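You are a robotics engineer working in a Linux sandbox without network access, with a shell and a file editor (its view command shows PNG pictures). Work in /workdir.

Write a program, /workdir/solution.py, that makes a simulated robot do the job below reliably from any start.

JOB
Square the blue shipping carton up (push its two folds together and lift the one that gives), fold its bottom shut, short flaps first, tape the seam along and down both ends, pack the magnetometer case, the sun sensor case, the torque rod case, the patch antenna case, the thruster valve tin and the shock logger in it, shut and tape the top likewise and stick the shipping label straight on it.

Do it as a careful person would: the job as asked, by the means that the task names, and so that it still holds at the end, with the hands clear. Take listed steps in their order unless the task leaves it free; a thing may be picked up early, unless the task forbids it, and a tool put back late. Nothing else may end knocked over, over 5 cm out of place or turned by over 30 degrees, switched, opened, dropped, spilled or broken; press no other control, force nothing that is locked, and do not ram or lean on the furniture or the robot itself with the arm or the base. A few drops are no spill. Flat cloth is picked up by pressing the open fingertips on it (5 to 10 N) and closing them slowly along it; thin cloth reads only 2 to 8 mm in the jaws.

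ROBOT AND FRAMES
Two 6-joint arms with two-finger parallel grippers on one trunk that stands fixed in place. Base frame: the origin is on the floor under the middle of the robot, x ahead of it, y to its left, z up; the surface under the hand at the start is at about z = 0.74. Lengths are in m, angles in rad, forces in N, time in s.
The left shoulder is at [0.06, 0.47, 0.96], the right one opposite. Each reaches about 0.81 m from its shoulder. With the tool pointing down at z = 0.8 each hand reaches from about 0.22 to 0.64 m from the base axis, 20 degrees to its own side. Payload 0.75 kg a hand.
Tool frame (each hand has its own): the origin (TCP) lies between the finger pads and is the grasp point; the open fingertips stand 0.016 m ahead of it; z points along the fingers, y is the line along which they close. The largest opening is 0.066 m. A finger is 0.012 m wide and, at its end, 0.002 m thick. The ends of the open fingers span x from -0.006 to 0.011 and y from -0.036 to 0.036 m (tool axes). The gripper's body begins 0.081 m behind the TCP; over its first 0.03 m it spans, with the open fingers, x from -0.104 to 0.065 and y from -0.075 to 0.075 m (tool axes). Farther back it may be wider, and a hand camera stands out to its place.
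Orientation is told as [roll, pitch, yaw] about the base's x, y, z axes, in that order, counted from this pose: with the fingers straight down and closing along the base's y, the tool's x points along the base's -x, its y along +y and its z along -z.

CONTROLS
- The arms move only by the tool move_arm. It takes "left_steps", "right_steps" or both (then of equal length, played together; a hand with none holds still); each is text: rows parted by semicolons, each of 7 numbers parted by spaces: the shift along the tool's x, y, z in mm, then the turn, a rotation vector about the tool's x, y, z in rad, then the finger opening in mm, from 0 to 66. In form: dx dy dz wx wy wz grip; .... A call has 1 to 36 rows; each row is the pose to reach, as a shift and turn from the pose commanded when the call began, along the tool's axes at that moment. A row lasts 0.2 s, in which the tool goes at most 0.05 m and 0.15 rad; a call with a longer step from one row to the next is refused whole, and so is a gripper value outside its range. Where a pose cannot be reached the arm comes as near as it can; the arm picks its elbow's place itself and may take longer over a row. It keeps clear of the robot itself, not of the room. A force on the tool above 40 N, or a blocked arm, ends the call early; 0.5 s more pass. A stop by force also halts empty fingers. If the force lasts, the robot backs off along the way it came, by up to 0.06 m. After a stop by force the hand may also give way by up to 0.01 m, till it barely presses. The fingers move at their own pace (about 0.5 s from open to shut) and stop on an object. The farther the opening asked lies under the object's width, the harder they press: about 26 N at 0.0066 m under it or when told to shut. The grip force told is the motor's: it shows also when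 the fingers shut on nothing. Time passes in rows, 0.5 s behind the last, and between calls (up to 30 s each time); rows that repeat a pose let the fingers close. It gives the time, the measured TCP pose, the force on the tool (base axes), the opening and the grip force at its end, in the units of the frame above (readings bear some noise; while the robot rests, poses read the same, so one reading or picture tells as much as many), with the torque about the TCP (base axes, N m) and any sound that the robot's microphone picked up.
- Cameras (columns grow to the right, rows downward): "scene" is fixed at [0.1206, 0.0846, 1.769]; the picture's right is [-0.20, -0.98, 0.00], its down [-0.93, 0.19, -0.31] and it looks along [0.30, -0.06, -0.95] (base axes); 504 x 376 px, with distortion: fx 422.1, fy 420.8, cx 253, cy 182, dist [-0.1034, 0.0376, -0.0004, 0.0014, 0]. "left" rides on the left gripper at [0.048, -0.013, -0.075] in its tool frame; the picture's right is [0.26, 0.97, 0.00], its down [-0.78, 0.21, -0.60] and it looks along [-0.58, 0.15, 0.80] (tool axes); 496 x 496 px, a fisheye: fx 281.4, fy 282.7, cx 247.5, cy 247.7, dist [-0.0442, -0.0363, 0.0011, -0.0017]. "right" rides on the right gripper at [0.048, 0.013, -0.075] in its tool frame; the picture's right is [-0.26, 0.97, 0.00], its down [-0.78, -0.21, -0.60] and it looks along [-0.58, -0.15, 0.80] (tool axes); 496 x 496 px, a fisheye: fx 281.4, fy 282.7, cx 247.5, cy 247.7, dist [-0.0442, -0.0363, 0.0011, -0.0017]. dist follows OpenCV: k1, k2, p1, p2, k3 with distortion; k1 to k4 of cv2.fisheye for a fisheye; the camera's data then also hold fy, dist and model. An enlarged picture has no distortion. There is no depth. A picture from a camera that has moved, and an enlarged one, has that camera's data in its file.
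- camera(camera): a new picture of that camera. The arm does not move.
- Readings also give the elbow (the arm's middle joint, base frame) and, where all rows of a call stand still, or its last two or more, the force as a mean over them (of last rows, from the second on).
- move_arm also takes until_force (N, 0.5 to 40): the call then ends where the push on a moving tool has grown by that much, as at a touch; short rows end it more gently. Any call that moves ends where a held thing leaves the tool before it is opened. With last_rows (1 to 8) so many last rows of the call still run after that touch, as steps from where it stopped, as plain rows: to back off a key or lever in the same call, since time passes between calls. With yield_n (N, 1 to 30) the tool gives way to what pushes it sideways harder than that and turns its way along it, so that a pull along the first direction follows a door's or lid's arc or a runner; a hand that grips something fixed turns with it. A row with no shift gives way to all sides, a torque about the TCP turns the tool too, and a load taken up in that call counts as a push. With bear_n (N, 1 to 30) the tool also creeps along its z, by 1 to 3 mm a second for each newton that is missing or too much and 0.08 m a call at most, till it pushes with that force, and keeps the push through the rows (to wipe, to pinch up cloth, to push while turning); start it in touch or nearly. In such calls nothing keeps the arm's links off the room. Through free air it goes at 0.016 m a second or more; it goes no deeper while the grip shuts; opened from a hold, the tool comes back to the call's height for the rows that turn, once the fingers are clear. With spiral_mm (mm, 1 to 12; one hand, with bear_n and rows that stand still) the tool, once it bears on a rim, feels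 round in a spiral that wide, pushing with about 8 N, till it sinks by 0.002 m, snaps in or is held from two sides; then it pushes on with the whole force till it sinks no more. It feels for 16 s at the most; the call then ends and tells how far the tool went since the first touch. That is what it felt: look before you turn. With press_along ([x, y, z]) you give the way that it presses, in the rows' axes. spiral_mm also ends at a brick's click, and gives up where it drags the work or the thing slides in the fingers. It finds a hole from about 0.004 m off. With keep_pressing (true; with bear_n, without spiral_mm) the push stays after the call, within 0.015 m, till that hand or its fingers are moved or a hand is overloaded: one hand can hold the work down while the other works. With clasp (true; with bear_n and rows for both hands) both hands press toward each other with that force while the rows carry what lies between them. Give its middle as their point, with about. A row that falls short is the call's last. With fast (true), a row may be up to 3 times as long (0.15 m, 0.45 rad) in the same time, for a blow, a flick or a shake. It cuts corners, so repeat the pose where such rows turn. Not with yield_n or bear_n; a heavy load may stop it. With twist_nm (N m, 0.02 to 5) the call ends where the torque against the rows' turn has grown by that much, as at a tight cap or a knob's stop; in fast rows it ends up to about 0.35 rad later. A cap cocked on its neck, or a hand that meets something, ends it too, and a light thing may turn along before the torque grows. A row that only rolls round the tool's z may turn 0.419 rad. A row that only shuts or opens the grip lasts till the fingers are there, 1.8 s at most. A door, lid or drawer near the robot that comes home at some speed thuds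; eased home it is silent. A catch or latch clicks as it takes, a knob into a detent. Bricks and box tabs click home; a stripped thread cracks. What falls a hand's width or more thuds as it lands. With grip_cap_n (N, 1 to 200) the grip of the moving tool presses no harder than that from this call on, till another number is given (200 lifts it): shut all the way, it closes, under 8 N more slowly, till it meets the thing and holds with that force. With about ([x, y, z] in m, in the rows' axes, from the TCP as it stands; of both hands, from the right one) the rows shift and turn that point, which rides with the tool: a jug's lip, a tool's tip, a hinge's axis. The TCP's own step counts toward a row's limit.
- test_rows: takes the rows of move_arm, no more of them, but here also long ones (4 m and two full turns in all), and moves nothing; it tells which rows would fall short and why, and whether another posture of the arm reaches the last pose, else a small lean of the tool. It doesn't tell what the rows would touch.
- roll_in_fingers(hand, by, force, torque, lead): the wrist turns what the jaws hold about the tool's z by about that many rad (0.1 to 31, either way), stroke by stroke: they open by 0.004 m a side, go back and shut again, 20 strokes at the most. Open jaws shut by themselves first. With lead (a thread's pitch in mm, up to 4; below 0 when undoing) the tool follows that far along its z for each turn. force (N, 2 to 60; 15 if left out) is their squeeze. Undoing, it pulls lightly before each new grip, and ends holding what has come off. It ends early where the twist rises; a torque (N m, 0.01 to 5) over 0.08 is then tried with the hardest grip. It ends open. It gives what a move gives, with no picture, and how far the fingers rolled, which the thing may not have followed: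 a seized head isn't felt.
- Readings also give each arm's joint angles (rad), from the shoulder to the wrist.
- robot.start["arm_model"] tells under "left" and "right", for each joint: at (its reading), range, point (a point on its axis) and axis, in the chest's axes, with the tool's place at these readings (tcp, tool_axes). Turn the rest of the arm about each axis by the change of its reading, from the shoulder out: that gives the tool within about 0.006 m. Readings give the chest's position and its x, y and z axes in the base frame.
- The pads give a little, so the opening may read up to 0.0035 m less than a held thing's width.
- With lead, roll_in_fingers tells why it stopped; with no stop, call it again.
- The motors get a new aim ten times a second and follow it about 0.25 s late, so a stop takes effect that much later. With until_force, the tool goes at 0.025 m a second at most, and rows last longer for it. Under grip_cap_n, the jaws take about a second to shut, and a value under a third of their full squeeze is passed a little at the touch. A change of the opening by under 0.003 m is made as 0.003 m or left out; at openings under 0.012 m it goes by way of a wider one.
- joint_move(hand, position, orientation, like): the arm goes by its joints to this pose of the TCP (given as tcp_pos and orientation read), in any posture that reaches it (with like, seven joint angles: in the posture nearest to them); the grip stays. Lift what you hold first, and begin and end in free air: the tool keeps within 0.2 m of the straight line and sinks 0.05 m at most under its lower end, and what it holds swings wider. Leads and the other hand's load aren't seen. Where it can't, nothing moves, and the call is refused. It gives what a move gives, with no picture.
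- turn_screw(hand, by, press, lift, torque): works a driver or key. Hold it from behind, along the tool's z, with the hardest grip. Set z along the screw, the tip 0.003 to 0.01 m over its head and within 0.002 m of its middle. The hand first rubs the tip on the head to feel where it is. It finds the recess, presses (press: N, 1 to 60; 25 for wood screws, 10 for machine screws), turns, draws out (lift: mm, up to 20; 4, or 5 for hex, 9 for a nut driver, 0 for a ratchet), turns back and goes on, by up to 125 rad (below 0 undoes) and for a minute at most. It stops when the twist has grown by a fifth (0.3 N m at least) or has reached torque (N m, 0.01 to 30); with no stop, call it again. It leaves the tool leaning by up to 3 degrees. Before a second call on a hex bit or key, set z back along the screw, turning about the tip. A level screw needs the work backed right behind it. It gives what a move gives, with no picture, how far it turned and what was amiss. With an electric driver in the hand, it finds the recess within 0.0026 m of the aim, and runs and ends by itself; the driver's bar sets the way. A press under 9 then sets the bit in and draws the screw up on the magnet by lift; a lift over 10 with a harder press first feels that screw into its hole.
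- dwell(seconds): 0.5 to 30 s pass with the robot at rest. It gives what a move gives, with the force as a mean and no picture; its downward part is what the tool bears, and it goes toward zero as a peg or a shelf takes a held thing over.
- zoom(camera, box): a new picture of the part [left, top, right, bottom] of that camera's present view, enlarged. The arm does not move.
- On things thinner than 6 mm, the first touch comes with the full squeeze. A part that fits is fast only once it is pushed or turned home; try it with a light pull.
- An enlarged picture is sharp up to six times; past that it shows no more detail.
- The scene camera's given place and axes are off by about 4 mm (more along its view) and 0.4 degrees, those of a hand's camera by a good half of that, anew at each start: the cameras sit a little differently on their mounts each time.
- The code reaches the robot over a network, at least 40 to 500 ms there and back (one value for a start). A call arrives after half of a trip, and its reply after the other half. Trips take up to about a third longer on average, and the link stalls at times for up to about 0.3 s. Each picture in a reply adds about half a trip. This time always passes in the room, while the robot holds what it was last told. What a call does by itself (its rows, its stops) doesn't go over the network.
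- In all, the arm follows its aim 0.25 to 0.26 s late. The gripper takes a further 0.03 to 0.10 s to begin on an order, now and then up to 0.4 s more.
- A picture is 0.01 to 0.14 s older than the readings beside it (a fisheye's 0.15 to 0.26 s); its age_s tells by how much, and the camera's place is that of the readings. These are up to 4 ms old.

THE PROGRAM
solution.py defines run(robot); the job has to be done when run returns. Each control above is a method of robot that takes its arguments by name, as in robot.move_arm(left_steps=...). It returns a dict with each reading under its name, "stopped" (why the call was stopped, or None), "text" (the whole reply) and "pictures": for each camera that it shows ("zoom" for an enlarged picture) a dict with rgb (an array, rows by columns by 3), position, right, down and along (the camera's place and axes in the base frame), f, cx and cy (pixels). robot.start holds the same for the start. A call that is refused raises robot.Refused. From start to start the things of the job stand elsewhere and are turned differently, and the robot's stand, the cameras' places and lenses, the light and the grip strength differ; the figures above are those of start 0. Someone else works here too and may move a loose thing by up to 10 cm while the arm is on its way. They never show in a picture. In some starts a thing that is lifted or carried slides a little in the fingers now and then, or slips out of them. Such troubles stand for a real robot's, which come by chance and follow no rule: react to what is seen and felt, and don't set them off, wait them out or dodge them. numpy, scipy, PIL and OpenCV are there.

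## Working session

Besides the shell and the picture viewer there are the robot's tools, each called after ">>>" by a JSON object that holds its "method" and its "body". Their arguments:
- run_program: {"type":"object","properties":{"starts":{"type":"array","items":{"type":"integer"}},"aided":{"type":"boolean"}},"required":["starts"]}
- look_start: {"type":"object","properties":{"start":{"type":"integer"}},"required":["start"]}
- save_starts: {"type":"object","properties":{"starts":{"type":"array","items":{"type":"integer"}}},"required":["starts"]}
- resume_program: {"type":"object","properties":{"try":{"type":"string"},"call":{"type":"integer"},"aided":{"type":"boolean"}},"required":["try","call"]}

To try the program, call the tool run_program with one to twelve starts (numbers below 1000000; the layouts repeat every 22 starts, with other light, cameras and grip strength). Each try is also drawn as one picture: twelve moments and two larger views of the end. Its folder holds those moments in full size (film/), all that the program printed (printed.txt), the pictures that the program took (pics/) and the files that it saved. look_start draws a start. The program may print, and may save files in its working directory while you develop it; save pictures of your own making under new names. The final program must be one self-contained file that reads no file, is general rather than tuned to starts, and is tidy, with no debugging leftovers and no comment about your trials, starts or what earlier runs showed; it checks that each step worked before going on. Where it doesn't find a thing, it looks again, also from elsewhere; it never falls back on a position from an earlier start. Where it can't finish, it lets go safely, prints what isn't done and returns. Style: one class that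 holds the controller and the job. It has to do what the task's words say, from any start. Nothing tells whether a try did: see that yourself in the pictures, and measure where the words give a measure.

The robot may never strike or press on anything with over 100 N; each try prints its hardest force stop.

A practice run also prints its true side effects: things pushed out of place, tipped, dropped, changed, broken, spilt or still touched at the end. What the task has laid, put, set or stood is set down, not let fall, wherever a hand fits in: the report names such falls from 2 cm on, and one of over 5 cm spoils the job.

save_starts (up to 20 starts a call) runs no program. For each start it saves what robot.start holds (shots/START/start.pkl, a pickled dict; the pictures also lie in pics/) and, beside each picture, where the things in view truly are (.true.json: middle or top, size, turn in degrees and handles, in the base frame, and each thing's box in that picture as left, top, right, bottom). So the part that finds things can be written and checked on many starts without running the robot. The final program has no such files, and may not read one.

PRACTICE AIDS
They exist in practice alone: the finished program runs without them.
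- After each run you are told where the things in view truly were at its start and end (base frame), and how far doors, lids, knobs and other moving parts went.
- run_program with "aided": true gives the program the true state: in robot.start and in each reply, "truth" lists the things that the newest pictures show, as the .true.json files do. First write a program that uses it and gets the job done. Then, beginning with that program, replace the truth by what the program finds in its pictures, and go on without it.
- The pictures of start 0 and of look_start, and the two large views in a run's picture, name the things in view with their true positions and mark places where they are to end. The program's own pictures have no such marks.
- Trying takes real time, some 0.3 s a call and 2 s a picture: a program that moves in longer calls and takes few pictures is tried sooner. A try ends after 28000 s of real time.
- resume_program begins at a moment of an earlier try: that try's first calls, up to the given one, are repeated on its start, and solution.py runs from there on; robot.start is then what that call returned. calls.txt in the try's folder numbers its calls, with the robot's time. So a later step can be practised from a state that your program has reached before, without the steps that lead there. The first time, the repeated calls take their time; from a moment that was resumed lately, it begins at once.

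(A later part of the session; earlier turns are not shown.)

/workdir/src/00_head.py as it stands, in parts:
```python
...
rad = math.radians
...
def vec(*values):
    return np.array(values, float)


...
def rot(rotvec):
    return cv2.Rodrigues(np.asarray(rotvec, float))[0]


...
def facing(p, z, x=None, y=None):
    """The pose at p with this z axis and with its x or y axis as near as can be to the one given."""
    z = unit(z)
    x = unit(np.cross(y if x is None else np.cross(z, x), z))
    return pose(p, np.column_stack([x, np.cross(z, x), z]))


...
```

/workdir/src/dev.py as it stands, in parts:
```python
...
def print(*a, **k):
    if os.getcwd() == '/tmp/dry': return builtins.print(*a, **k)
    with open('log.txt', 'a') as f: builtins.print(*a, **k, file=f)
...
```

```bash
cd /workdir/src; cat 10_sight.py 40_seeing.py
```

```text
# ---------------------------------------------------------------- pictures
# A view is an enlarged picture, which has no distortion: rgb, the camera's pose, its focal length and its centre.

def camera_pose(picture):
    return pose(picture["position"], np.column_stack([picture[axis] for axis in ("right", "down", "along")]))


def project(view, points):
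    p = apply(inverse(view["pose"]), points)
    return view["centre"] + view["f"] * p[..., :2] / np.maximum(p[..., 2:], 0.004)


def on_level(view, pixels, z):
    rays = np.c_[(np.reshape(pixels, (-1, 2)) - view["centre"]) / view["f"], np.ones(np.size(pixels) // 2)]
    rays, eye = rays @ view["pose"][:3, :3].T, view["pose"][:3, 3]
    return eye + rays * (z - eye[2]) / rays[:, 2:]


def lens_pixels(lens, p):
    """Where points, given in a camera's own axes, lie in its plain picture."""
    off = np.linalg.norm(p[:, :2], axis=1, keepdims=True) + 1e-9
    r = np.minimum(np.arctan2(off, p[:, 2:]), 1.1)
    if lens.get("model") != "fisheye":
        r = np.tan(r)
    k1, k2 = lens.get("dist", (0, 0))[:2]
    return vec(lens["cx"], lens["cy"]) + lens["f"] * p[:, :2] / off * r * (1 + k1 * r ** 2 + k2 * r ** 4)


def sample(image, pixels):
    at = np.asarray(pixels, np.float32).reshape(-1, pixels.shape[-2], 2)
    values = cv2.remap(image, at, None, cv2.INTER_LINEAR, borderMode=cv2.BORDER_REPLICATE)
    return values.reshape(pixels.shape[:-1] + image.shape[2:])


def filled(shape, outlines):
    mask = np.zeros(shape, np.uint8)
    for outline in np.clip(outlines, -8000, 8000):
        cv2.fillConvexPoly(mask, cv2.convexHull(np.round(outline * 8).astype(np.int32)), 255, shift=3)
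    return mask


def silhouette(view, boxes):
    points = corners(boxes)
    ahead = (apply(inverse(view["pose"]), points)[..., 2] > 0.01).sum(1) >= 4
    return filled(view["rgb"].shape[:2], project(view, points[ahead]))


def rim(view, boxes, count=140):
    """Points on the outline of boxes: their edges, their shares along these, and the outward normals in the picture."""
    mask = silhouette(view, boxes)
    contours = cv2.findContours(mask, cv2.RETR_LIST, cv2.CHAIN_APPROX_NONE)[0]
    pixels = np.vstack([c[:, 0] for c in contours] + [np.zeros((2, 2))])
    pixels = pixels[::1 + len(pixels) // count]
    ends = corners(boxes)[:, EDGES].reshape(-1, 2, 3)
    a, b = project(view, ends).transpose(1, 0, 2)
    share = np.clip(((pixels[:, None] - a) * (b - a)).sum(2) / (((b - a) ** 2).sum(1) + 1e-9), 0, 1)
    miss = np.linalg.norm(a + share[..., None] * (b - a) - pixels[:, None], axis=2)
    edge = miss.argmin(1)
    share = share[np.arange(len(edge)), edge]
    normal = unit((b - a)[edge, ::-1] * (1, -1) + 1e-9)
    across = sample(mask, pixels[:, None] + normal[:, None] * vec(-5, -2.5, 2.5, 5)[:, None]) > 127
    good = (across[:, :2] != across[:, 2:][:, ::-1]).all(1) & (across[:, 0] == across[:, 1]) & (miss.min(1) < 1.5)
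    near, far = np.maximum(apply(inverse(view["pose"]), ends[edge])[..., 2].T, 0.004)
    share = share * near / (share * near + (1 - share) * far)
    return edge[good], share[good, None], (normal * np.where(across[:, :1], 1, -1))[good]


def rim_points(boxes, edge, share):
    ends = corners(boxes)[:, EDGES].reshape(-1, 2, 3)[edge]
    return ends[:, 0] * (1 - share) + ends[:, 1] * share


def find_edges(view, likeness, pixels, normals, reach):
    """How far along its normal each pixel is from where the likeness ends (or nan), and whether that place is in sight."""
    step = np.maximum(reach / 10, 1)
    t = np.arange(-14, 15)
    at = pixels[:, None] + normals[:, None] * (step[:, None] * t)[..., None]
    like, colour = sample(likeness, at), sample(view["rgb"].astype(np.float32), at)
    hidden = (sample(view["hidden"], at) > 0) | (at < 1).any(2) | (at > np.subtract(likeness.shape[::-1], 2)).any(2)
    k, rows = np.arange(4, len(t) - 4), np.arange(len(pixels))
    blind = hidden[:, k - 3] | hidden[:, k] | hidden[:, k + 3]
    drop = np.where(blind, 0, sum(like[:, k - j] - like[:, k + j] for j in (1, 2, 3)) / 3)
    best = (drop - 0.25 * np.abs(t[k]) * (step / reach)[:, None]).argmax(1)
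    strip = colour[rows[:, None], k[best, None] + np.arange(-4, 5)]
    inner, outer = strip[:, :2].mean(1, keepdims=True), strip[:, -2:].mean(1, keepdims=True)
    cover = ((strip[:, 2:7] - outer) * (inner - outer)).sum(2) / (((inner - outer) ** 2).sum(2) + 1)
    offset = (t[k[best]] - 2.5 + np.clip(cover, 0, 1).sum(1)) * step
    return np.where(drop[rows, best] > 0.4, offset, np.nan), ~blind[:, len(k) // 2]


HUES = {CARTON: (210, 25), GUN: (15, 30), MAGNETOMETER: (137, 30), SUN_SENSOR: (48, 12), ROD: (260, 25), LOGGER: (23, 13)}


def likeness(name, view):
    """How much each pixel looks like a thing, from 0 to 1. Colours are taken relative to the light table."""
    image = cv2.GaussianBlur(view["rgb"].astype(np.float32), (0, 0), 0.7)
    plain = image[np.ptp(image, axis=2) < 0.25 * image.max(2)]
    if len(plain) > 1000:
        image = image * 160 / np.percentile(plain, 75, axis=0).astype(np.float32)
    hue, saturation, value = cv2.split(cv2.cvtColor(image / 160, cv2.COLOR_RGB2HSV))
    if name == TIN:
        return np.clip((0.75 - value) / 0.22, 0, 1) * np.clip((0.25 - saturation) / 0.1, 0, 1) * (value > 0.28)
    if name == LABEL:
        return np.clip((image.min(2) / 160 - 0.4) / 0.45, 0, 1)
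    saturation *= value / (value + 0.08)
    vivid, dark = np.clip((saturation - 0.15) / 0.2, 0, 1), np.clip((0.55 - value) / 0.25, 0, 1)
    own = dark * (value < 0.3) * (1 - vivid)
    if name != ANTENNA:
        own = vivid * np.clip((HUES[name][1] - np.abs(wrap(hue - HUES[name][0], 360))) / 5, 0, 1)
    if name in ITEMS:
        band = 2 + int(0.005 * view["f"] / (view["pose"][2, 3] - TABLE))
        return np.maximum(vivid, dark) * (cv2.dilate(cv2.blur(own, (2, 2)), None, iterations=band) > 0.3)
    return np.maximum(own, dark * (1 - vivid)) if name == GUN else own


def around(point, reach):
    return np.array([point[:2] - reach, point[:2] + reach])


def level_grid(low, high, cell, z):
    x, y = np.meshgrid(*[np.arange(a, b, cell) for a, b in zip(low, high)])
    return np.stack([x, y, np.full_like(x, z)], axis=2)


def likely_places(view, like, boxes, middle, area, turns):
    """The best few (score, x, y, turn) in an area at which the outline of boxes, turned about a middle, would match a view."""
    size = np.linalg.norm(corners(boxes) - middle, axis=2).max()
    cell = max(0.0015, size / 60)
    half = int(1.6 * size / cell) + 5
    grid = level_grid(area[0] - half * cell, area[1] + half * cell, cell, middle[2])
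    pixels = project(view, grid)
    level = sample(like, pixels) * (sample(view["hidden"], pixels) == 0)
    ray = grid.mean((0, 1)) - view["pose"][:3, 3]
    scores = []
    for turn in turns:
        points = (corners(boxes) - middle) @ rot(UP * turn).T
        mask = filled((2 * half + 1,) * 2, (points - points[..., 2:] * ray / ray[2])[..., :2] / cell + half) // 255
        inner, outer = mask - cv2.erode(mask, None, iterations=3), cv2.dilate(mask, None, iterations=4) - mask
        scores.append(cv2.filter2D(level, -1, inner / inner.sum() - outer / outer.sum())[half:-half, half:-half])
    best, places = np.max(scores, axis=0), []
    while len(places) < 3 and best.max() > 0.12:
        row, column = np.unravel_index(best.argmax(), best.shape)
        turn = turns[np.argmax([score[row, column] for score in scores])]
        places.append((best[row, column], *grid[row + half, column + half, :2], turn))
        cv2.circle(best, (int(column), int(row)), half // 2, 0, -1)
    return places


def table_edge(view):
    """The x of the table's near edge: the last place, going away from the robot, where the level grows much lighter."""
    grid = level_grid((0.12, -0.45), (0.4, 0.45), 0.002, TABLE)
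    light = sample(view["rgb"].max(2).astype(np.float32), project(view, grid))
    rise = np.median(light[:, 5:] - light[:, :-5], axis=0) / np.median(light[:, -20:])
    return grid[0, 2 + np.flatnonzero(rise >= min(0.1, rise.max()))[-1], 0]


def board_foot(view, others):
    """The pose of the foot of the board with the instructions: the nearest long dark line behind the things."""
    grid = level_grid((0.5, -0.55), (0.95, 0.55), 0.002, TABLE)
    pixels = project(view, grid)
    lines = cv2.morphologyEx(sample(view["rgb"].max(2), pixels), cv2.MORPH_BLACKHAT, np.ones((1, 7), np.uint8))
    lines = np.minimum(lines, 12) * (cv2.dilate(sample(silhouette(view, others), pixels), None, iterations=4) == 0)
    turns, scores = np.radians(np.arange(-30, 31)), []
    for turn in turns:
        line = filled((201, 201), [100 + np.outer((-95, 95), heading(turn + SQUARE)[:2])])
        scores.append(cv2.filter2D(lines.astype(np.float32), -1, line / line.sum(), borderType=cv2.BORDER_CONSTANT))
    turn, row, column = np.unravel_index(np.argmax(scores), np.shape(scores))
    column = np.flatnonzero(scores[turn][row] > 0.6 * np.max(scores))[0]
    return upright(grid[row, column], turns[turn])


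# What is estimated on the way: each arm's zero points and the play in its joints, each camera's shift and turn on
# its mount, each thing's shift and turn from where it was taken to be, and the carton's shear and upper flaps.
SCENE, FOLDS = "scene", "folds"
SPREADS = {FOLDS: np.ones(5), ("mount", SCENE): vec(0.003, 0.003, 0.006, 0.005, 0.005, 0.005),
           **{("mount", hand): vec(0.0015, 0.0015, 0.0015, 0.003, 0.003, 0.003) for hand in HANDS},
           **{("zero", hand): vec(0.015, 0.012, 0.012, 0.045, 0.04, 0.04) for hand in HANDS},
           **{("play", hand): vec(0.003, 0.003, 0.003, 0.005, 0.005, 0.005) for hand in HANDS},
           **{name: np.ones(6) for name in (CARTON, *SHAPES)}}
PART = {key: slice(end - len(spread), end)
        for (key, spread), end in zip(SPREADS.items(), np.cumsum([len(s) for s in SPREADS.values()]))}
EXACT = 1e-4

    # ------------------------------------------------------------ seeing

    def forget(self, key, spread=None, value=0):
        """Begin anew with one part of the estimate."""
        part = PART[key]
        self.state[part] = value
        self.doubt[part], self.doubt[:, part] = 0, 0
        self.doubt[part, part] = np.diag(np.square(SPREADS[key] if spread is None else spread))

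    def expect(self, name, T, shift=0.03, turn=0.3):
        """Take a thing to lie at about this pose, unsure only of its place and its turn on the level."""
        self.base[name] = T
        self.forget(name, vec(shift, shift, 5 * EXACT, EXACT, EXACT, turn))

    def where(self, name, state=None):
        change, T = (self.state if state is None else state)[PART[name]], self.base[name]
        return shifted(turned(T, change[3:], T[:3, 3]), change[:3])

    def boxes(self, name, state=None, seen=False):
        """A thing's boxes, or those of them whose outline is looked for."""
        T = self.where(name, state)
        if name != CARTON:
            return placed(T, (OUTLINES if seen else SHAPES)[name])
        shear, *upper = (self.state if state is None else state)[PART[FOLDS]]
        boxes = placed(T, carton_boxes(shear, upper, self.lower_flaps))
        boxes[:, 0, 2] += TABLE - corners(boxes)[..., 2].min() + T[2, 3] - self.base[name][2, 3]
        return boxes

    def touches_table(self, hand):
        """Correct the estimate by the hand's lower fingertip lying on the table, unless it is too far off for that."""
        T, points, axes = chain(hand, self.read_joints(hand) + self.offsets(hand))
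        tip = min(apply(T, np.outer((-1, 1), (0, self.gap(hand) / 2 + 0.002, 0))), key=lambda p: p[2])
        if abs(TABLE - tip[2]) < 0.005:
            slope = np.zeros(len(self.state))
            slope[PART["zero", hand]] = slope[PART["play", hand]] = np.cross(axes, tip - points)[:, 2]
            gain = self.doubt @ slope / (slope @ self.doubt @ slope + 0.0003 ** 2)
            self.state += gain * (TABLE - tip[2])
            self.doubt -= np.outer(gain, slope @ self.doubt)

    def true_camera(self, view, state):
        """The pose that the camera of a view truly had, and how the estimate shifts and turns that."""
        camera, T, frame = view["camera"], view["told"], view["told"][:3, :3]
        effect = np.zeros((6, len(state)))
        if camera != SCENE:
            q = view["joints"] + state[PART["zero", camera]] + state[PART["play", camera]]
            hand, points, axes = chain(camera, q)
            T = hand @ inverse(forward(camera, view["joints"])) @ T
            frame = T[:3, :3]
            effect[:, PART["zero", camera]] = effect[:, PART["play", camera]] = np.c_[np.cross(axes, T[:3, 3] - points), axes].T
        effect[:, PART["mount", camera]] = np.kron(np.eye(2), frame)
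        mount = state[PART["mount", camera]]
        return T @ pose(mount[:3], rot(mount[3:])), effect

    def view(self, camera, points=None, margin=0.03):
        """An enlarged picture that takes in these points, or all there is to see."""
        lens = self.lenses[camera]
        size = np.array(lens["rgb"].shape[1::-1])
        low, high = np.zeros(2), size - 1.0
        if camera != SCENE:
            self.call("dwell", seconds=0.5)
        if points is not None:
            T = camera_pose(lens) if camera == SCENE else self.at(camera) @ self.mounts[camera]
            p = apply(inverse(T), np.reshape(points, (-1, 3)))
            pixels = lens_pixels(lens, (p[:, None] + CORNERS * (margin, margin, 0)).reshape(-1, 3))
            middle, half = (pixels.min(0) + pixels.max(0)) / 2, np.maximum(np.ptp(pixels, axis=0) / 2, size / 14)
            low, high = np.clip(middle - half, 0, size - 41), np.clip(middle + half, 40, size - 1)
        picture = self.call("zoom", camera=camera, box=[int(v) for v in (*low, *high)])["pictures"]["zoom"]
        view = dict(camera=camera, rgb=picture["rgb"], told=camera_pose(picture), f=picture["f"],
                    centre=vec(picture["cx"], picture["cy"]), joints=camera in HANDS and self.read_joints(camera))
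        view["pose"] = self.true_camera(view, self.state)[0]
        body = {hand: arm_balls(hand, self.read_joints(hand) + self.offsets(hand), self.gap(hand), *self.held[hand])
                for hand in HANDS}
        if camera != SCENE:
            body[camera] = body[camera][:2 * len(FINGER)]
        balls = np.vstack(list(body.values()))
        cubes = np.concatenate([balls[:, None, :3], view["pose"][:3, :3].T * balls[:, 3, None, None]], axis=1)
        view["hidden"] = silhouette(view, cubes)
        return view

    def fit(self, name, view, reach):
        """Lay a thing's outline on a view. Gives the share of it that fits, the estimate and that one's doubt."""
        free = np.r_[PART[name], PART[FOLDS]] if name == CARTON else np.r_[PART[name]]
        view, state, like = dict(view), self.state.copy(), likeness(name, view)
        known = np.linalg.inv(self.doubt)
        for reach in np.geomspace(max(reach, 0.004), 0.003, 3 + int(reach ** 0.5 * 25)):
            view["pose"], effect = self.true_camera(view, state)
            boxes = self.boxes(name, state, True)
            edge, share, normals = rim(view, boxes)
            if len(edge) < 12:
                return 0, self.state, self.doubt
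            points = rim_points(boxes, edge, share)
            local = apply(inverse(view["pose"]), points)
            pixel = local[:, 2] / view["f"]
            miss, in_sight = find_edges(view, like, project(view, points), normals, np.maximum(reach / pixel, 3))
            found, miss = np.isfinite(miss), np.nan_to_num(miss) * pixel
            across = np.c_[normals, -(normals * local[:, :2]).sum(1) / local[:, 2]] @ view["pose"][:3, :3].T
            slope = -np.c_[across, np.cross(points - view["pose"][:3, 3], across)] @ effect
            for i in free[np.diag(self.doubt)[free] > 2 * EXACT ** 2]:
                nudged = self.boxes(name, state + 1e-5 * (np.arange(len(state)) == i), True)
                slope[:, i] = ((rim_points(nudged, edge, share) - points) * across).sum(1) / 1e-5
            noise, step = np.hypot(0.0015, pixel) + (reach - 0.003) / 2, np.zeros(len(state))
            for _ in range(4):
                weight = found / noise ** 2 / (1 + ((miss - slope @ step) / np.maximum(reach / 3, pixel)) ** 2)
                sureness = known + slope.T * weight @ slope
                step = np.linalg.solve(sureness, slope.T @ (weight * miss) + known @ (self.state - state))
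            state += step
        fits = found & (np.abs(miss - slope @ step) < 0.0015 + pixel)
        return fits.sum() / max(in_sight.sum(), 0.35 * len(edge)), state, np.linalg.inv(sureness)

    def see(self, name, camera=SCENE, reach=0.03, enough=0.55):
        """Look at a thing that is about where it is taken to be. Tells whether it was seen there."""
        view = self.view(camera, corners(self.boxes(name)), reach + 0.01)
        share, state, doubt = self.fit(name, view, reach)
        if share >= enough:
            self.state, self.doubt = state, doubt
        return share >= enough

    def gaze(self, hand, point, distance, lean, roll):
        """Joint angles at which the hand's camera has a point ahead of the fingers; lean is outward and sideways."""
        out = unit((point - SHOULDER[hand]) * (1, 1, 0))
        along = unit(out * math.tan(lean[0]) + np.cross(UP, out) * math.tan(lean[1]) - UP)
        T = facing(point - along * distance, along, x=-rot(UP * roll) @ out)
        return solve(hand, T @ pose((-0.03, 0, 0)))

    def look_from_above(self, hand, point, distance, lean=(0.2, 0), roll=0.0):
        """Bring the hand's camera over a point, leaning outward as far as the reach needs. Tells whether it could."""
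        gap = self.room(hand)
        for further, more in itertools.product((0, 0.06, 0.12), (0, 0.2, 0.4, 0.6)):
            q = self.gaze(hand, point, distance + further, (lean[0] + more, lean[1]), roll)
            if q is not None and gap(q) > 0.04:
                self.travel(hand, q)
                return True
        return False

    def scan(self, camera, area, side=0.55):
        """Views of an area of the table, given by two corners, tile by tile."""
        counts = np.ceil(np.ptp(area, axis=0) / side).astype(int)
        size = np.ptp(area, axis=0) / counts
        tiles = [area[0] + size * index + np.outer((0, 1), size) for index in np.ndindex(*counts)]
        return [(self.view(camera, corners(box((*tile.mean(0), TABLE + 0.04), (*size, 0.08))), 0.05), tile)
                for tile in tiles]

    def seek(self, name, scan):
        """Try the places in a scan that look most like a thing. Tells whether it is at one of them."""
        T, before = self.where(name), (self.state.copy(), self.doubt.copy(), self.base[name])
        turns = np.radians({CARTON: np.arange(-48, 49, 3), GUN: np.arange(0, 360, 4), LABEL: np.arange(-60, 61, 5),
                            TIN: [0]}.get(name, np.arange(0, 180, 10)))
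        places = [place for view, tile in scan for place in
                  likely_places(view, likeness(name, view), self.boxes(name, seen=True), T[:3, 3], tile, turns)]
        for _, x, y, turn in sorted(places, reverse=True)[:4]:
            self.expect(name, pose((x, y, self.base[name][2, 3]), rot(UP * turn) @ T[:3, :3]), 0.015, 0.15)
            if self.see(name, scan[0][0]["camera"], 0.012 if name in (CARTON, GUN) else 0.008):
                return True
        self.state, self.doubt, self.base[name] = before
        return False

    def find(self, name, area, scan=None):
        """Search an area for a thing: with the scene camera, with the arms out of its way, and from the hands."""
        if self.seek(name, scan or self.scan(SCENE, area)):
            return
        free = [hand for hand in HANDS if not self.held[hand]]
        self.park(*free)
        if self.seek(name, self.scan(SCENE, area, 0.35)) or self.seek(name, self.scan(SCENE, WORKTOP)):
            return
        for point in level_grid(np.add(area[0], 0.1), area[1], 0.2, TABLE).reshape(-1, 3):
            for hand in sorted(free, key=lambda hand: math.dist(SHOULDER[hand], point))[:1]:
                self.park(*[other for other in free if other != hand])
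                if self.look_from_above(hand, point, 0.3) and self.seek(name, self.scan(hand, around(point, 0.12))):
                    return
        raise Failed(f"the {name} is nowhere to be seen")

    def check_place(self, name):
        """Make sure of where a thing is, which someone may have moved. Tells whether it is where it was."""
        T = self.where(name)
        self.loosen(name, 0.005, 0.05)
        if not self.see(name, SCENE, 0.012):
            self.find(name, around(T[:3, 3], 0.15))
        return not self.has_moved(name, T)

    def loosen(self, name, shift=0.03, turn=0.3):
        """Allow that a thing has shifted and turned on the level."""
        self.expect(name, pose((*self.where(name)[:2, 3], self.base[name][2, 3]), self.where(name)[:3, :3]), shift, turn)

    def survey(self):
        """Find all that the job needs, and what stands round it."""
        self.park(*sorted(HANDS, key=lambda hand: abs(self.at(hand)[1, 3]), reverse=True))
        whole = self.view(SCENE, corners(box((0.5, 0, TABLE), (0.75, 1, 0))))
        self.forget(FOLDS, [0.003] + [EXACT] * 4, (rad(2), 0, 0, 0, 0))
        self.expect(CARTON, facing((0.4, 0, TABLE), (-1, 0, 0), x=(0, 1, 0)))
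        middle = np.array(((0.25, -0.35), (0.65, 0.2)))
        self.find(CARTON, middle, [(whole, middle)])
        for names, area in ((ITEMS, ((0.22, -0.25), (0.74, 0.6))), ((GUN, LABEL), ((0.32, -0.68), (0.82, -0.2)))):
            scan = self.scan(SCENE, area)
            for name in names:
                self.expect(name, pose((*np.mean(area, 0), TABLE + HEIGHTS[name])))
                self.find(name, area, scan)
        self.fixtures["feeder"] = placed(self.where(LABEL), FEEDER)
        self.edge = table_edge(whole)
        foot = board_foot(whole, self.surroundings("table", "platform"))
        self.fixtures["board"] = placed(foot @ pose(R=rot((0, rad(20), 0))), box((0.05, 0, 0.2), (0.1, 0.52, 0.4)))

    def calibrate(self):
        """Learn where the joints' zero points truly are from each hand's views of the flat carton."""
        for hand, side in ((LEFT, 1), (RIGHT, -1)):
            seen = 0
            for along, distance, lean, roll in ((0.05, 0.26, (0.3, 0), 0.9), (0.12, 0.17, (0.1, 0.5), -0.3),
                                                (0, 0.18, (0.7, 0), 0), (0.08, 0.2, (0.2, -0.5), 1.3)):
                point = apply(self.where(CARTON), (along * side, 0, 0))
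                if self.look_from_above(hand, point, distance, (lean[0], lean[1] * side), roll * side):
                    seen += self.see(CARTON, hand, 0.035) or not self.check_place(CARTON) and self.see(CARTON, hand, 0.035)
            self.park(hand)
            if not seen:
                raise Failed(f"the {hand} hand's camera doesn't show the carton")

    def approach(self, name, plan):
        """Bring hands near a thing, as plan() gives their joint angles and openings, and look whether it is still there."""
        for _ in range(4):
            goals = plan()
            for hand, (q, opening) in goals.items():
                self.travel(hand, q, opening)
            before = self.where(name)
            self.loosen(name, 0.004, 0.03)
            seen = [self.see(name, hand, 0.01) for hand in goals]
            if (any(seen) or self.see(name, SCENE, 0.01)) and not self.has_moved(name, before):
                return
            self.park(*goals)
            self.check_place(name)
        raise Failed(f"the {name} isn't where it was seen")

    def has_moved(self, name, before):
        return np.dot(apart(before, self.where(name)), (1, 0.05 * (name != TIN))) > 0.014
```

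```bash
cd /workdir/src; cat 50_square.py 55_carry.py 60_flaps.py y.py
```

```text
    # ------------------------------------------------------------ squaring up

    def shear(self):
        return self.state[PART[FOLDS]][0]

    def lying(self):
        """Of the carton on its side: the middle of the wall on the table, and the way along it to the left."""
        T = self.where(CARTON)
        return vec(*(T[:2, 3] + T[:2, 0] * WIDTH / 2 * math.cos(self.shear())), TABLE), T[:3, 0]

    def expect_lying(self, foot, u, degrees):
        self.expect(CARTON, facing(foot - u * WIDTH / 2 * math.cos(rad(degrees)), np.cross(UP, u), x=u), 0.02, 0.1)
        self.forget(FOLDS, [0.15] + [0.02] * 4, (rad(degrees), 0, 0, 0, 0))

    def see_lying(self):
        """Measure where the carton lies on its side and how far it has opened."""
        (foot, u), fits = self.lying(), []
        view = self.view(SCENE, foot + UP * 0.08 - u * 0.04, 0.26)
        for degrees in (math.degrees(self.shear()), 60, 40, 20, 2):
            self.expect_lying(foot, u, degrees)
            fits.append((*self.fit(CARTON, view, 0.03), self.base[CARTON]))
            if fits[-1][0] > 0.78:
                break
        share, self.state, self.doubt, self.base[CARTON] = max(fits, key=lambda fit: fit[0])
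        if share < 0.7:
            self.find(CARTON, around(foot, 0.2))

    def square_up(self):
        """The flat carton gives only if both folds are pushed at the height of their creases, so a few are tried."""
        for heights in ((0, 0), (-0.001, -0.0015), (0.001, 0.0015), (-0.001, 0.0015), (0.001, -0.0015)) * 2:
            if self.shear() < rad(12):
                self.lift_fold(heights)
            if self.shear() > rad(12):
                self.overbend()
            if self.shear() > rad(86):
                return
        raise Failed("the carton doesn't stay square")

    def at_fold(self, hand, angle, out=0.0, up=0.0):
        """A hand at its fold when the carton is sheared to so many degrees.

        The left fingers prop their fold, and in the end push the carton along. Of the right ones the lower is at
        the crease, or, with some depth, behind the wall while the upper is on the top.
        """
        (foot, u), (along, tilt, skew, drift, height, depth) = self.lying(), self.stance[hand]
        foot = foot + np.cross(UP, u) * along - u * np.interp(angle, (64, 80), (0, drift)) + UP * (height + up)
        skewed = rot(UP * rad(np.interp(angle, (50, 80), (skew, skew / 2 * (hand == LEFT))))) @ u
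        if hand == LEFT:
            tip = foot + u * (LENGTH / 2 + 0.004 + out) + UP * np.interp(angle, (54, 64), (0.0025, 0.012))
            return pointing(tip, -skewed, np.interp(angle, (70, 88), (tilt, 44 + abs(skew) / 10)), y=skewed)
        tilt = np.interp(angle, (30, 70, 100, 135), (tilt, 32, 32, 24))
        slant = max(rad(angle), SQUARE - rad(tilt))
        tip = (foot - u * (LENGTH / 2 + 0.003 + out) + UP * CARD + WIDTH * (UP * math.sin(rad(angle)) - u * math.cos(rad(angle)))
               + depth * (ASTRIDE * math.sin(rad(tilt)) / math.sin(slant) - CARD) * (u * math.cos(slant) - UP * math.sin(slant)))
        return pointing(tip, skewed, tilt, y=skewed) @ pose((0, ASTRIDE / 2, 0))

    def reach_folds(self, ends, drifts, heights, depth):
        """Bring the hands beside the folds, each held so that it can follow its fold up to an angle."""
        start = math.degrees(self.shear())

        def sweep(hand, choice):
            self.stance[hand] = choice
            end = ends[hand == RIGHT]
            return {hand: [self.at_fold(hand, start, 0.012, 0.05), self.at_fold(hand, start, 0.012)]
                    + [self.at_fold(hand, angle) for angle in np.linspace(start, end, 13)] + [self.at_fold(hand, end, 0.06, 0.1)]}

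        def plan():
            goals = {}
            for hand, height, opening in zip(HANDS, heights, (0, ASTRIDE)):
                choices = [(along, tilt, skew, drift, height, depth) for tilt in (28, 20) for skew in (0, -25, 25, -45, 45)
                           for drift in (drifts if hand == LEFT else self.stance[LEFT][3:4]) for along in (0, 0.035, -0.035)]
                self.stance[hand], q = self.easiest("reach the folds", choices, lambda choice: sweep(hand, choice),
                                                    CARTON, "table", opening=opening)
                goals[hand] = q[hand], opening
            return goals

        self.approach(CARTON, plan)
        return math.degrees(self.shear())

    def bend(self, angles, share=1.0, hands=HANDS, speed=0.06, rest=0):
        """Follow the folds through some angles, pushing with a share of the force that this takes."""
        paths, u = {hand: [] for hand in hands}, self.lying()[1]
        for angle in angles:
            inward = np.interp(angle, (12, 26, 60, 80, 88, 105, 135), (19, 15, 8, 8, 18, 16, 10))
            force = share * rot(np.cross(UP, u) * rad(angle)) @ (u * inward + UP * np.interp(angle, (2, 90, 135), (0, 6.5, 9)))
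            for hand in hands:
                paths[hand].append(self.pressing(hand, self.at_fold(hand, angle), force if hand == RIGHT else -u * (force @ u)))
        return self.move(paths, speed, rest)

    def leave_folds(self, degrees, *hands):
        """Draw hands back from the carton, which is then sheared by about so much."""
        foot, u = self.lying()
        self.move({hand: [shifted(self.at(hand), u * (out if hand == LEFT else -out) + UP * up)
                          for out, up in ((0.008, 0.004), (0.05, 0.08))] for hand in hands}, 0.08)
        self.expect_lying(foot - u * self.stance[RIGHT][3], u, degrees)
        self.stance[RIGHT] = self.stance[RIGHT][:3] + (0,) + self.stance[RIGHT][4:]
        self.park(*hands)

    def lift_fold(self, heights):
        """Push the two folds together and lift the right one."""
        def span():
            return math.dist(self.at(LEFT)[:3, 3], apply(self.at(RIGHT), (0, -ASTRIDE / 2, 0)))

        start = self.reach_folds((66, 75), [0], heights, 0)
        self.move({hand: [self.at_fold(hand, start, 0.01, 0.05), self.at_fold(hand, 1, 0.01, 0.003)] for hand in HANDS}, 0.08)
        self.move({hand: self.at_fold(hand, 0, 0.01, -0.006) for hand in HANDS}, 0.012, rest=1)
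        for hand in HANDS:
            self.touches_table(hand)
        self.move({hand: [self.at_fold(hand, start, 0.01), self.at_fold(hand, start)] for hand in HANDS}, 0.02)
        gives = self.bend([start], speed=0.03) and span() > LENGTH + WIDTH - 0.015
        if gives:
            before = span()
            gives = self.bend(np.linspace(start, 26, 7)[1:], speed=0.04) and 0.005 < before - span() < 0.024
            if gives and self.bend(range(30, 76, 5), rest=15):
                self.bend((68, 60, 52, 44), 0.2)
            else:
                self.bend(np.linspace(26, start, 5), 0.6)
        self.leave_folds(25 if gives else start, *HANDS)
        self.see_lying()

    def overbend(self):
        """Bend the carton far past square, as it springs back by some 50 degrees."""
        drift = np.clip(self.lying()[0][1] + 0.04, 0.04, 0.11)
        start = self.reach_folds((88, 135), drift + vec(0, 0.04, -0.04), (0, 0), 1) - 2
        self.move({hand: [self.at_fold(hand, start, 0.012, 0.05), self.at_fold(hand, start, 0.012)] for hand in HANDS}, 0.06)
        if self.bend([start], 0.5) and self.bend(np.linspace(start + 4, 88, 14)):
            self.leave_folds(88, LEFT)
            if self.bend(range(92, 138, 4), 1, [RIGHT], rest=20):
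                self.bend(range(132, 95, -6), 0.6, [RIGHT])
                self.bend((92, 86), 0.1, [RIGHT])
            self.leave_folds(90, RIGHT)
        else:
            self.leave_folds(start, *HANDS)
        self.see_lying()

    # ------------------------------------------------------------ carrying the carton

    def standing(self, x, y, yaw, shut):
        """The pose of the carton standing at a place, on its shut flaps or on the edges of its open ones."""
        return upright((x, y, TABLE + HINGE[0] + (CARD / 2 if shut else FLAP)), rad(yaw))

    def free_spots(self, places, shut):
        """The poses of the carton at those of some places where it has the table under it and room round it."""
        others, spots = self.surroundings(CARTON, "table"), []
        for x, y, yaw in places:
            T = self.standing(x, y, yaw, shut)
            foot = box((0, 0, TABLE + 0.02 - T[2, 3]), (LENGTH + 2 * CARD, WIDTH + 2 * CARD, 0.04))
            spots.append((clearance(balls_round(placed(T, foot)), others), T))
        return [T for gap, T in sorted(spots, key=lambda spot: -min(spot[0], 0.035)) if gap > 0.008]

    def see_standing(self, flaps=None):
        """Measure where the carton stands, with its upper flaps at about these angles."""
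        self.loosen(CARTON, 0.015, 0.1)
        if flaps is not None:
            self.forget(FOLDS, [0.04] + [0.15] * 4, np.radians((90, *flaps)))
        if not self.see(CARTON, SCENE, 0.02):
            self.find(CARTON, around(self.where(CARTON)[:3, 3], 0.15))

    def carry(self, spots, rolls=(0,), then=None):
        """Clasp the carton between the open hands, roll it about its length and set it down at the best of some spots.

        then(T) tells how easy the next steps would be at a spot.
        """
        flip, loaded = abs(rolls[0]) == 180, bool(self.packed)
        line, opening = (UP, 0.056) if rolls[0] == 90 else (vec(0, 1, 0), OPEN)
        way = {}

        def course(goal, roll):
            """The carton's poses, each with the shares that the first and the last pitch of the hands have."""
            start, goal = self.where(CARTON), goal @ pose(R=rot((math.pi * flip, 0, 0)))
            lift = UP * (0.03 if roll else 0 if loaded else 0.012)
            turning = pose((0.39, np.clip(start[1, 3], -0.08, 0), 0.955), rot(UP * (SQUARE - azimuth(start[:3, 0]))) @ start[:3, :3])
            keys = [(start, 1, 0), (shifted(start, lift), 1, 0)]
            keys += [(turning @ pose(R=rot((rad(angle), 0, 0))), 0, 0) for angle in np.linspace(0, roll, 5 * bool(roll))]
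            keys += [(shifted(goal, lift), 0, 1), (shifted(goal, -UP * 0.003), 0, 1)]
            steps = keys[:1]
            for (A, *a), (B, *b) in zip(keys, keys[1:]):
                parts = 1 + int(np.dot(apart(A, B), (25, 5)) + 4 * (a != b))
                steps += [(blend(A, B, t), *np.add(a, np.subtract(b, a) * t)) for t in np.linspace(0, 1, parts + 1)[1:]]
            return steps

        def clasp(hand, choice, step, out=0.0):
            (sign, first, last), T = choice, step[0]
            y, pitch = T[:3, :3] @ line * sign, rad(first * step[1] + last * step[2])
            normal = T[:3, 0] * (1 if hand == LEFT else -1)
            tip = apply(T, UP * (-0.018 if flip else 0.012)) + normal * (LENGTH / 2 + CARD + 0.008 * abs(math.sin(pitch)) + out)
            return facing(tip, rot(y * pitch) @ -normal, y=y)

        def path(hand, choice, steps):
            return [clasp(hand, choice, steps[0], 0.035), *[clasp(hand, choice, step) for step in steps[::2]],
                    clasp(hand, choice, steps[-1]), clasp(hand, choice, steps[-1], 0.035)]

        def pitches(hand, sign, step):
            """The pitches worth trying at one end of the way: from above, unless the fingers are one over the other."""
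            rise = np.cross(step[0][:3, :3] @ line * sign, step[0][:3, 0] * (1 if hand == LEFT else -1))[2]
            return (0, 25, -25) if abs(rise) < 0.5 else np.sign(rise) * vec(35, 20, 46, 58)[:3 + (rise < 0)]

        def plan():
            best = 0, None
            for goal, roll in itertools.product(spots, rolls):
                steps, tried, ease = course(goal, roll), {}, then(goal) if then else 1
                for hand in HANDS * (ease > best[0] * 1.1):
                    choices = [(sign, first, last) for sign in (1, -1)
                               for first in pitches(hand, sign, steps[0]) for last in pitches(hand, sign, steps[-1])]
                    try:
                        tried[hand] = self.easiest("clasp the carton", choices, lambda choice: {hand: path(hand, choice, steps)},
                                                   CARTON, opening=opening)
                    except Failed:
                        break
                    ease = min(ease, self.ease)
                if len(tried) == 2 and ease > best[0] * 1.1:
                    best = ease, dict(tried, goal=goal, roll=roll)
                if best[0] > 0.7:
                    break
            if not best[0]:
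                raise Failed("there is no way to carry the carton")
            way.update(best[1])
            return {hand: (way[hand][1][hand], opening) for hand in HANDS}

        def squeezed(hand, step):
            inward = step[0][:3, 0] * (-1 if hand == LEFT else 1)
            return self.pressing(hand, clasp(hand, way[hand][0], step), inward * (13 if loaded else 9))

        self.approach(CARTON, plan)
        steps = course(way["goal"], way["roll"])
        self.move({hand: [clasp(hand, way[hand][0], steps[0], 0.006), squeezed(hand, steps[0])] for hand in HANDS}, 0.03)
        if abs(math.dist(*[self.at(hand)[:3, 3] for hand in HANDS]) - LENGTH - 0.016) > 0.012:
            raise Failed("the hands don't hold the carton")
        self.move({hand: [squeezed(hand, step) for step in steps[1:-1]] for hand in HANDS}, 0.1)
        self.move({hand: squeezed(hand, steps[-1]) for hand in HANDS}, 0.03)
        self.move({hand: [clasp(hand, way[hand][0], steps[-1], out) for out in (0.003, 0.035)] for hand in HANDS}, 0.04)
        flaps = np.degrees(self.state[PART[FOLDS]][1:]) * (not flip)
        self.lower_flaps = SQUARE if flip else self.lower_flaps
        self.expect(CARTON, way["goal"])
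        self.forget(FOLDS, value=np.radians((90, *flaps)))
        self.park(*HANDS)
        self.see_standing(flaps)

    # ------------------------------------------------------------ folding the flaps

    def flaps(self):
        return np.degrees(self.state[PART[FOLDS]][1:])

    def at_short_flap(self, hand, T, angle, lean, out=0.0):
        """The inner finger of an open hand on the short flap on its side, and the way in which that flap gives."""
        inward, across = T[:3, 0] * (-1 if hand == LEFT else 1), T[:3, 1]
        along, onward = [inward * math.sin(a) + UP * math.cos(a) for a in (rad(angle), rad(angle + 90))]
        tip = T[:3, 3] - inward * (LENGTH + CARD) / 2 + UP * HINGE[1] + along * 0.05 - onward * (0.003 + out)
        H = pointing(tip, inward, np.interp(angle, (0, 70), (42, 33)), y=T[:3, 0])
        H = H @ pose((0, 0.03 if hand == LEFT else -0.03, 0), rot((0, rad(lean), 0)))
        return H, onward

    def short_flap_path(self, hand, T, lean):
        return ([self.at_short_flap(hand, T, 0, lean, 0.035)[0]]
                + [self.at_short_flap(hand, T, angle, lean)[0] for angle in (0, 45, 90, 140)])

    def fold_short_flaps(self):
        """Push both short flaps in together, and hold them far past shut until they stay shut."""
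        leans = {}

        def plan():
            goals = {}
            for hand in HANDS:
                leans[hand], q = self.easiest("fold the short flaps", (0, -12, 12, -24),
                                              lambda lean: {hand: self.short_flap_path(hand, self.where(CARTON), lean)},
                                              CARTON, opening=0.06)
                goals[hand] = q[hand], 0.06
            return goals

        def push(angles, share, out=0.0, speed=0.06):
            paths = {hand: [] for hand in HANDS}
            for hand, angle in itertools.product(HANDS, angles):
                H, onward = self.at_short_flap(hand, self.where(CARTON), angle, leans[hand], out)
                paths[hand].append(self.pressing(hand, H, onward * share * np.interp(angle, (0, 120, 136), (0, 5, 9))))
            return self.move(paths, speed)

        for seconds in (15, 30, 30):
            self.approach(CARTON, plan)
            if push(range(0, 137, 8), 1):
                self.call("dwell", seconds=seconds)
            push(range(128, 70, -12), 0.3)
            self.move({hand: shifted(self.aim(hand), UP * 0.09) for hand in HANDS})
            self.forget(FOLDS, value=np.radians((90, 0, 85, 0, 85)))
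            self.park(*HANDS)
            self.see_standing((0, 85, 0, 85))
            if self.flaps()[1::2].min() > 76:
                return
        raise Failed("the short flaps don't stay shut")

    def folding_spots(self, shut):
        """Places for the carton, turned across, that both hands reach well."""
        near = max(self.edge + 0.085, 0.35)
        return self.free_spots([(near + x, y, yaw) for x, yaw in ((0, 90), (0.03, 90), (0, 105), (0, 75), (0.07, 90))
                                for y in (0, -0.04, -0.08, -0.12, -0.16, -0.2)], shut)
def traced(fn, p=(0.4, -0.05, 0.85)):
    def go(s):
        s.quiet = 0; m = s.move
        def mv(*a, **k):
            r = m(*a, **k); s.shot(f'm{s.n:03d}' if getattr(s, 'pics', 0) else None, SCENE, p, 0.25); s.told('     '); return r
        s.move = mv
        try: fn(s)
        finally: del s.move
    return go
def q(s): s.quiet = 1
def up(s): s.carry(s.folding_spots(False), (90,))
def shorts(s): s.fold_short_flaps()
def run(robot):
    if os.environ.get('DRY'): stages(robot, 'survey', 'square_up', up, shorts)
    else: stages(robot, traced(up), '>up', traced(shorts), '>sh', load='sq')
```

```bash
cd /workdir/src; cat dev.py dry.py dry_more.py lg.sh; ls old; ls /workdir /workdir/dev /workdir/shots | head -120
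```

```text
import pickle, time
from PIL import Image
np.set_printoptions(precision=3, suppress=True, linewidth=200)
import builtins, os
def print(*a, **k):
    if os.getcwd() == '/tmp/dry': return builtins.print(*a, **k)
    with open('log.txt', 'a') as f: builtins.print(*a, **k, file=f)
NAMES = {'blue shipping carton': CARTON, 'red tape gun': GUN}
class Dev(Packer):
    def __init__(s, robot, resumed=False):
        s.n = 0; s.truth = {}; s.views = []; s.note(robot.start)
        if resumed: s.robot = robot; s.reading = robot.start
        else: super().__init__(robot)
    def note(s, r):
        for t in r.get('truth', []) or []: s.truth[NAMES.get(t['name'], t['name'].replace('blue shipping carton ', ''))] = t
    def call(s, control, **k):
        s.n += 1; r = super().call(control, **k); s.note(r)
        if 'heard' in r.get('text', '') and 'rip' not in r['text']: print('   ', s.n, r['text'][r['text'].index('heard'):][:80].strip())
        if r.get('stopped'): s.show('STOP ' + str(r['stopped'])[:100])
        return r
    def show(s, tag=''):
        o = f"[{s.n}] t={s.reading['time']:.0f} {tag}"
        for h in HANDS:
            o += f" | {h[0]} {s.at(h)[:3,3]} e{np.round(s.lag(h)*1000).astype(int)} F{np.round(s.reading[h+'_force']).astype(int)} g{s.gap(h)*1000:.1f}"
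        print(o)
    def save(s, name):
        pickle.dump({k: v for k, v in s.__dict__.items() if k not in ('robot', 'reading', 'views')}, open(name + '.pkl', 'wb')); print('checkpoint', name, 'call', s.n)
    def restore(s, path):
        f = Packer.__new__(Packer); f.hold_still = lambda h: None
        try: Packer.__init__(f, s.robot)
        except Exception: pass
        del f.hold_still; s.__dict__.update(f.__dict__); s.__dict__.update(pickle.load(open(path, "rb")))
    def view(s, camera, points=None, margin=0.03):
        v = super().view(camera, points, margin); v['n'] = s.n; s.views.append(v); return v
    def drawn(s, name, view, state):
        v = dict(view, pose=s.true_camera(view, state)[0]); im = v['rgb'].copy(); im[v['hidden'] > 0] += np.uint8([25, 0, 0]) * (im[v['hidden'] > 0] < 200)
        b = s.boxes(name, state, True); e, sh, _ = rim(v, b)
        for u in project(v, rim_points(b, e, sh)): cv2.circle(im, tuple(np.round(u * 8).astype(int).tolist()), 8, (0, 255, 0), -1, shift=3)
        return im
    def fit(s, name, view, reach):
        r = super().fit(name, view, reach); T = s.where(name, r[1])
        if getattr(s, 'quiet', 0): return r
        Image.fromarray(s.drawn(name, view, r[1])).save(f"f{view['n']:04d}_{name.split()[0]}.png")
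        print(f"  [{view['n']}] fit {name.split()[0]} {view['camera']} {r[0]:.2f} {T[:3,3]} {math.degrees(azimuth(T[:3,0])):.1f}", np.round(np.degrees(r[1][PART[FOLDS]])) if name == CARTON else '', np.round(np.degrees(r[1][PART['zero', view['camera']]] + r[1][PART['play', view['camera']]]), 1) if view['camera'] in HANDS else '')
        return r
    def shot(s, name, cam=SCENE, p=None, r=0.22):
        v = s.view(cam, p, r)
        if name: Image.fromarray(v['rgb']).save(name + '.png')
        return v
    def told(s, tag=''):
        c = s.truth.get(CARTON); g = s.truth.get(GUN)
        print(tag, 'truth', c and (c['centre'], c['yaw'], c['tilt']), ' '.join(''.join(w[0] for w in k.split()) + f"={v['now']:.0f}" for k, v in s.truth.items() if 'now' in v), *(('gun', g['centre'], g['yaw'], g['tilt']) if g and getattr(s, 'gunlog', 0) else ()))
    def rep(s, name=None, p=(0.38, -0.02, 0.9), r=0.22): s.show(); s.shot(name, SCENE, p, r); s.told(name or '')
    def move(s, paths, speed=0.15, rest=0, **o):
        r = super().move(paths, speed, rest, **o); s.show('mv'); return r
    def easiest(s, what, *a, **k):
        r = super().easiest(what, *a, **k); print('  easiest', what, r[0], {h: np.round(q, 1) for h, q in r[1].items()}); return r
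import traceback, re, glob, json
def stages(robot, *steps, load=None):
    s = Dev(robot, bool(load))
    if load:
        st = re.search(r'start(\d+)', os.environ.get('DRY', '') or os.getcwd()); st = st and st.group(1)
        for f in sorted(glob.glob(f'/workdir/runs/*/{load}.pkl'))[::-1]:
            d = pickle.load(open(f, 'rb'))
            if os.environ.get('DRY') and f'start{st}/' in f or not os.environ.get('DRY') and np.allclose(d['last'][1:], np.r_[robot.start['left_tcp_pos'], robot.start['right_tcp_pos']], atol=0.002) and abs(d['last'][0] - robot.start['time']) < 31: s.restore(f); print('from', f); break
        else: raise SystemExit('no checkpoint')
    try:
        for step in steps:
            print('==', getattr(step, '__name__', step))
            if isinstance(step, str) and step[0] == '>': s.last = np.r_[s.reading['time'], s.reading['left_tcp_pos'], s.reading['right_tcp_pos']]; s.save(step[1:])
            elif isinstance(step, str): getattr(s, step)(); s.told()
            else: step(s); s.told()
    except Exception: print(traceback.format_exc()[-900:])
    s.show('end'); return s
def why(s, hand, poses, *but, opening=None):
    o = []
    for q in postures(hand, poses[0]):
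        w = dict(room=9, reach=9, bend=9, gap=(9, ''))
        for i, T in enumerate(poses):
            q = solve(hand, T, q)
            if q is None: w['lost'] = i; break
            b = arm_balls(hand, q, s.grip[hand] if opening is None else opening, *s.held[hand])
            g = min([(round(clearance(b, x), 3), n[:6], i) for n, x in {**s.fixtures, **{n: s.boxes(n) for n in s.base}}.items() if n not in but])
            w.update(room=round(min(w['room'], joint_room(q)), 2), reach=round(min(w['reach'], spare_reach(hand, T)), 3), bend=round(min(w['bend'], abs(q[4])), 2), gap=min(w['gap'], g))
        o.append(str(w).replace('np.float64', ''))
    return ' || '.join(o)
def easiest_dev(s, what, choices, paths, *but, **k):
    choices = list(choices)
    try: r = Packer.easiest(s, what, choices, paths, *but, **k)
    except Failed:
        for c in choices[::1 + len(choices) // int(os.environ.get('WHY', 8))]:
            for h, p in paths(c).items(): print('   why', np.round(c, 3) if np.ndim(c) < 2 else '', h, why(s, h, p, *but, **k))
        raise
    e = {h: round(rehearse(h, p, s.room(h, *HANDS, *but, **k), r[1][h])[0], 2) for h, p in paths(r[0]).items()}
    print('  easiest', what, str([np.round(v, 3).tolist() if not isinstance(v, str) else v for v in r[0]]) if isinstance(r[0], tuple) else r[0], {h[0]: (float(e[h]), np.round(q, 1).tolist()) for h, q in r[1].items()}); return r
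Dev.easiest = easiest_dev
#!/usr/bin/env python3
# dry run of solution.py on an ideal robot that always sees what it expects: checks reach, clearance and row sizes
import sys, pickle, json, os, numpy as np
st=int(sys.argv[1]); os.environ['DRY']=f'start{st}'; exec(open('/workdir/solution.py').read())
S0=pickle.load(open(f'/workdir/shots/{st}/start.pkl','rb')); TR={t['name']:t for t in json.load(open(f'/workdir/shots/{st}/pics/000_scene.true.json'))['things']}
class R:
    class Refused(Exception): pass
    def __init__(s): s.start=dict(S0); s.t=0
    def rep(s):
        r={k:v for k,v in s.start.items() if k!='pictures'}; r.update(stopped=None,time=s.t,text=''); p=s.p
        for h in HANDS:
            if h not in p.joints: continue
            T=backed(forward(h,p.joints[h]),TIP); r[h+'_tcp_pos']=list(T[:3,3]); r[h+'_orientation']=list(Rotation.from_matrix(T[:3,:3]@FINGERS_DOWN).as_euler('xyz')); r[h+'_joint angles']=list(np.insert(p.joints[h]*JOINT_SIGN[h],2,0)); r[h+'_finger_gap']=p.grip[h]
        return r
    def move_arm(s,**k): s.t+=0.2*max(len(v.split(';')) for n,v in k.items() if 'steps' in n)+0.7; return s.rep()
    def joint_move(s,**k): return s.rep()
    def dwell(s,seconds): s.t+=seconds; return s.rep()
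    def zoom(s,camera,box):
        p=dict(s.start['pictures'][camera])
        if camera in HANDS: T=forward(camera,s.p.joints[camera])@s.p.mounts[camera]; p.update(position=T[:3,3],right=T[:3,0],down=T[:3,1],along=T[:3,2])
        return dict(s.rep(),pictures={'zoom':p})
_init=Dev.__init__
def init(s,robot,*a): robot.p=s; _init(s,robot,*a)
Dev.__init__=init; Dev.fit=lambda s,n,v,r:(1,s.state.copy(),s.doubt.copy()); Dev.told=lambda s,t='':None
_send=Packer.send
def send(s,rows,**o):
    for h in rows:
        d=np.abs(np.diff([s.joints[h]]+[q for q,_ in rows[h]],axis=0)).max()
        if d>0.45: print('JUMP',h,d)
    return _send(s,rows,**o)
Packer.send=send
def survey(s):
    L=pickle.load(open('/workdir/dev/layouts.pkl','rb'))[st]; s.park(RIGHT,LEFT); x,y,a=L[CARTON]; u=-heading(rad(a)); s.forget(FOLDS,[.003]*5,(rad(2),0,0,0,0)); s.expect(CARTON,facing(vec(x,y,TABLE)-u*0.085,np.cross(UP,u),x=u))
    for n in (*ITEMS,GUN,LABEL): x,y,a=L[n]; s.expect(n,upright((x,y,TABLE+HEIGHTS[n]),rad(a+90*(n==LABEL))))
    s.fixtures['feeder']=placed(s.where(LABEL),FEEDER); s.edge=L['edge']; s.fixtures['board']=placed(upright((*L['foot'][:2],TABLE),L['foot'][2])@pose(R=rot((0,rad(20),0))),box((0.05,0,0.2),(0.1,0.52,0.4)))
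Dev.survey=survey; Dev.calibrate=lambda s:None
if len(sys.argv)<3: Dev.show=lambda s,t='':None
if os.path.exists('/workdir/src/dry_more.py'): exec(open('/workdir/src/dry_more.py').read())
os.makedirs('/tmp/dry',exist_ok=True); os.chdir('/tmp/dry'); r=R(); run(r); print('dry end',st,r.t)
import textwrap
_SRC=open('/workdir/solution.py').read()
def patch(name,*pairs):
    i=_SRC.index('    def '+name+'('); m=re.search(r'\n(    def |    # ---|\S)',_SRC[i+8:]); src=textwrap.dedent(_SRC[i:i+8+m.start()])
    for a,b in pairs:
        assert a in src,(name,a); src=src.replace(a,b)
    exec(src,globals()); setattr(Packer,name,globals()[name])
patch('lift_fold',(' and span() > LENGTH + WIDTH - 0.015',''),(' and 0.005 < before - span() < 0.024',''))
#!/bin/bash
# lg.sh RUN_start [from-pattern]: compact log
sed -n "/${2:-== }/,\$p" /workdir/runs/$1/log.txt | grep -v '^  File\|^    [~a-z]' | sed 's/stopped in row//; s/: the force on the tool passed its limit//; s/(the readings[^|]*|/|/; s/ [a-z]*f=-\?0\b//g' | cut -c1-${W:-200} | awk '/^     /{printf "%s",$0;next}{printf "\n%s",$0}' | sed 's/  */ /g'
50_square_v1.py
x1.py
x10.py
x2.py
x3.py
x4.py
x5.py
x6.py
x7.py
x8.py
x9.py
xg.py
/workdir:
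dev
pics
runs
shots
solution.py
src
start0

/workdir/dev:
cal1.py
cal2.py
cal3.py
cal4.py
cal5.py
cal6.py
dry.py
e1.py
e10.py
e11.py
e12.py
e13.py
e2.py
e3.py
e4.py
e5.py
e6.py
e7.py
e8.py
e9.py
fit1.py
fit2.py
fit3.py
flaps.py
last.sh
lay.py
lay2.py
layouts.pkl
lib.py
mk.sh
mont.py
off.py
vis.py

/workdir/shots:
0
1
10
11
12
13
14
15
16
17
18
19
2
3
4
5
6
7
8
9
```

```bash
cd /workdir/src; python3 - <<'E'
import re
s=open('dev.py').read()
s=s.replace("""        for c in choices[::1 + len(choices) // int(os.environ.get('WHY', 8))]:
            for h, p""","""        s.whys = getattr(s, 'whys', 0) + 1
        for c in choices[::1 + len(choices) // int(os.environ.get('WHY', 4))] * (s.whys <= int(os.environ.get('WHYS', 0 if os.environ.get('DRY') else 2))):
            for h, p""")
s=s.replace("""    print('  easiest', what, str([np""","""    if not getattr(s, 'mute', 0): print('  easiest', what, str([np""")
open('dev.py','w').write(s)
s=open('55_carry.py').read()
s=s.replace("np.sign(rise) * vec(35, 20, 46, 58)[:3 + (rise < 0)]","-np.sign(rise) * vec(35, 20, 46, 58)[:3 + (rise > 0)]")
open('55_carry.py','w').write(s)
E
python3 - <<'E'
exec(open('/workdir/src/00_head.py').read())
# which side is down for given pitch
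normal=vec(0,1,0)
for sign in (1,-1):
    y=vec(1,0,0)*sign
    rise=np.cross(y,normal)[2]
    T=facing((0,0,0),rot(y*rad(-np.sign(rise)*35))@-normal,y=y)
    print(rise,T[:3,2],'x',T[:3,0], 'x.normal',T[:3,0]@normal)
E
```

```text
1.0 [ 0.         -0.81915204  0.57357644] x [ 0.         -0.57357644 -0.81915204] x.normal -0.5735764363510462
-1.0 [ 0.         -0.81915204  0.57357644] x [-0.          0.57357644  0.81915204] x.normal 0.5735764363510462
```

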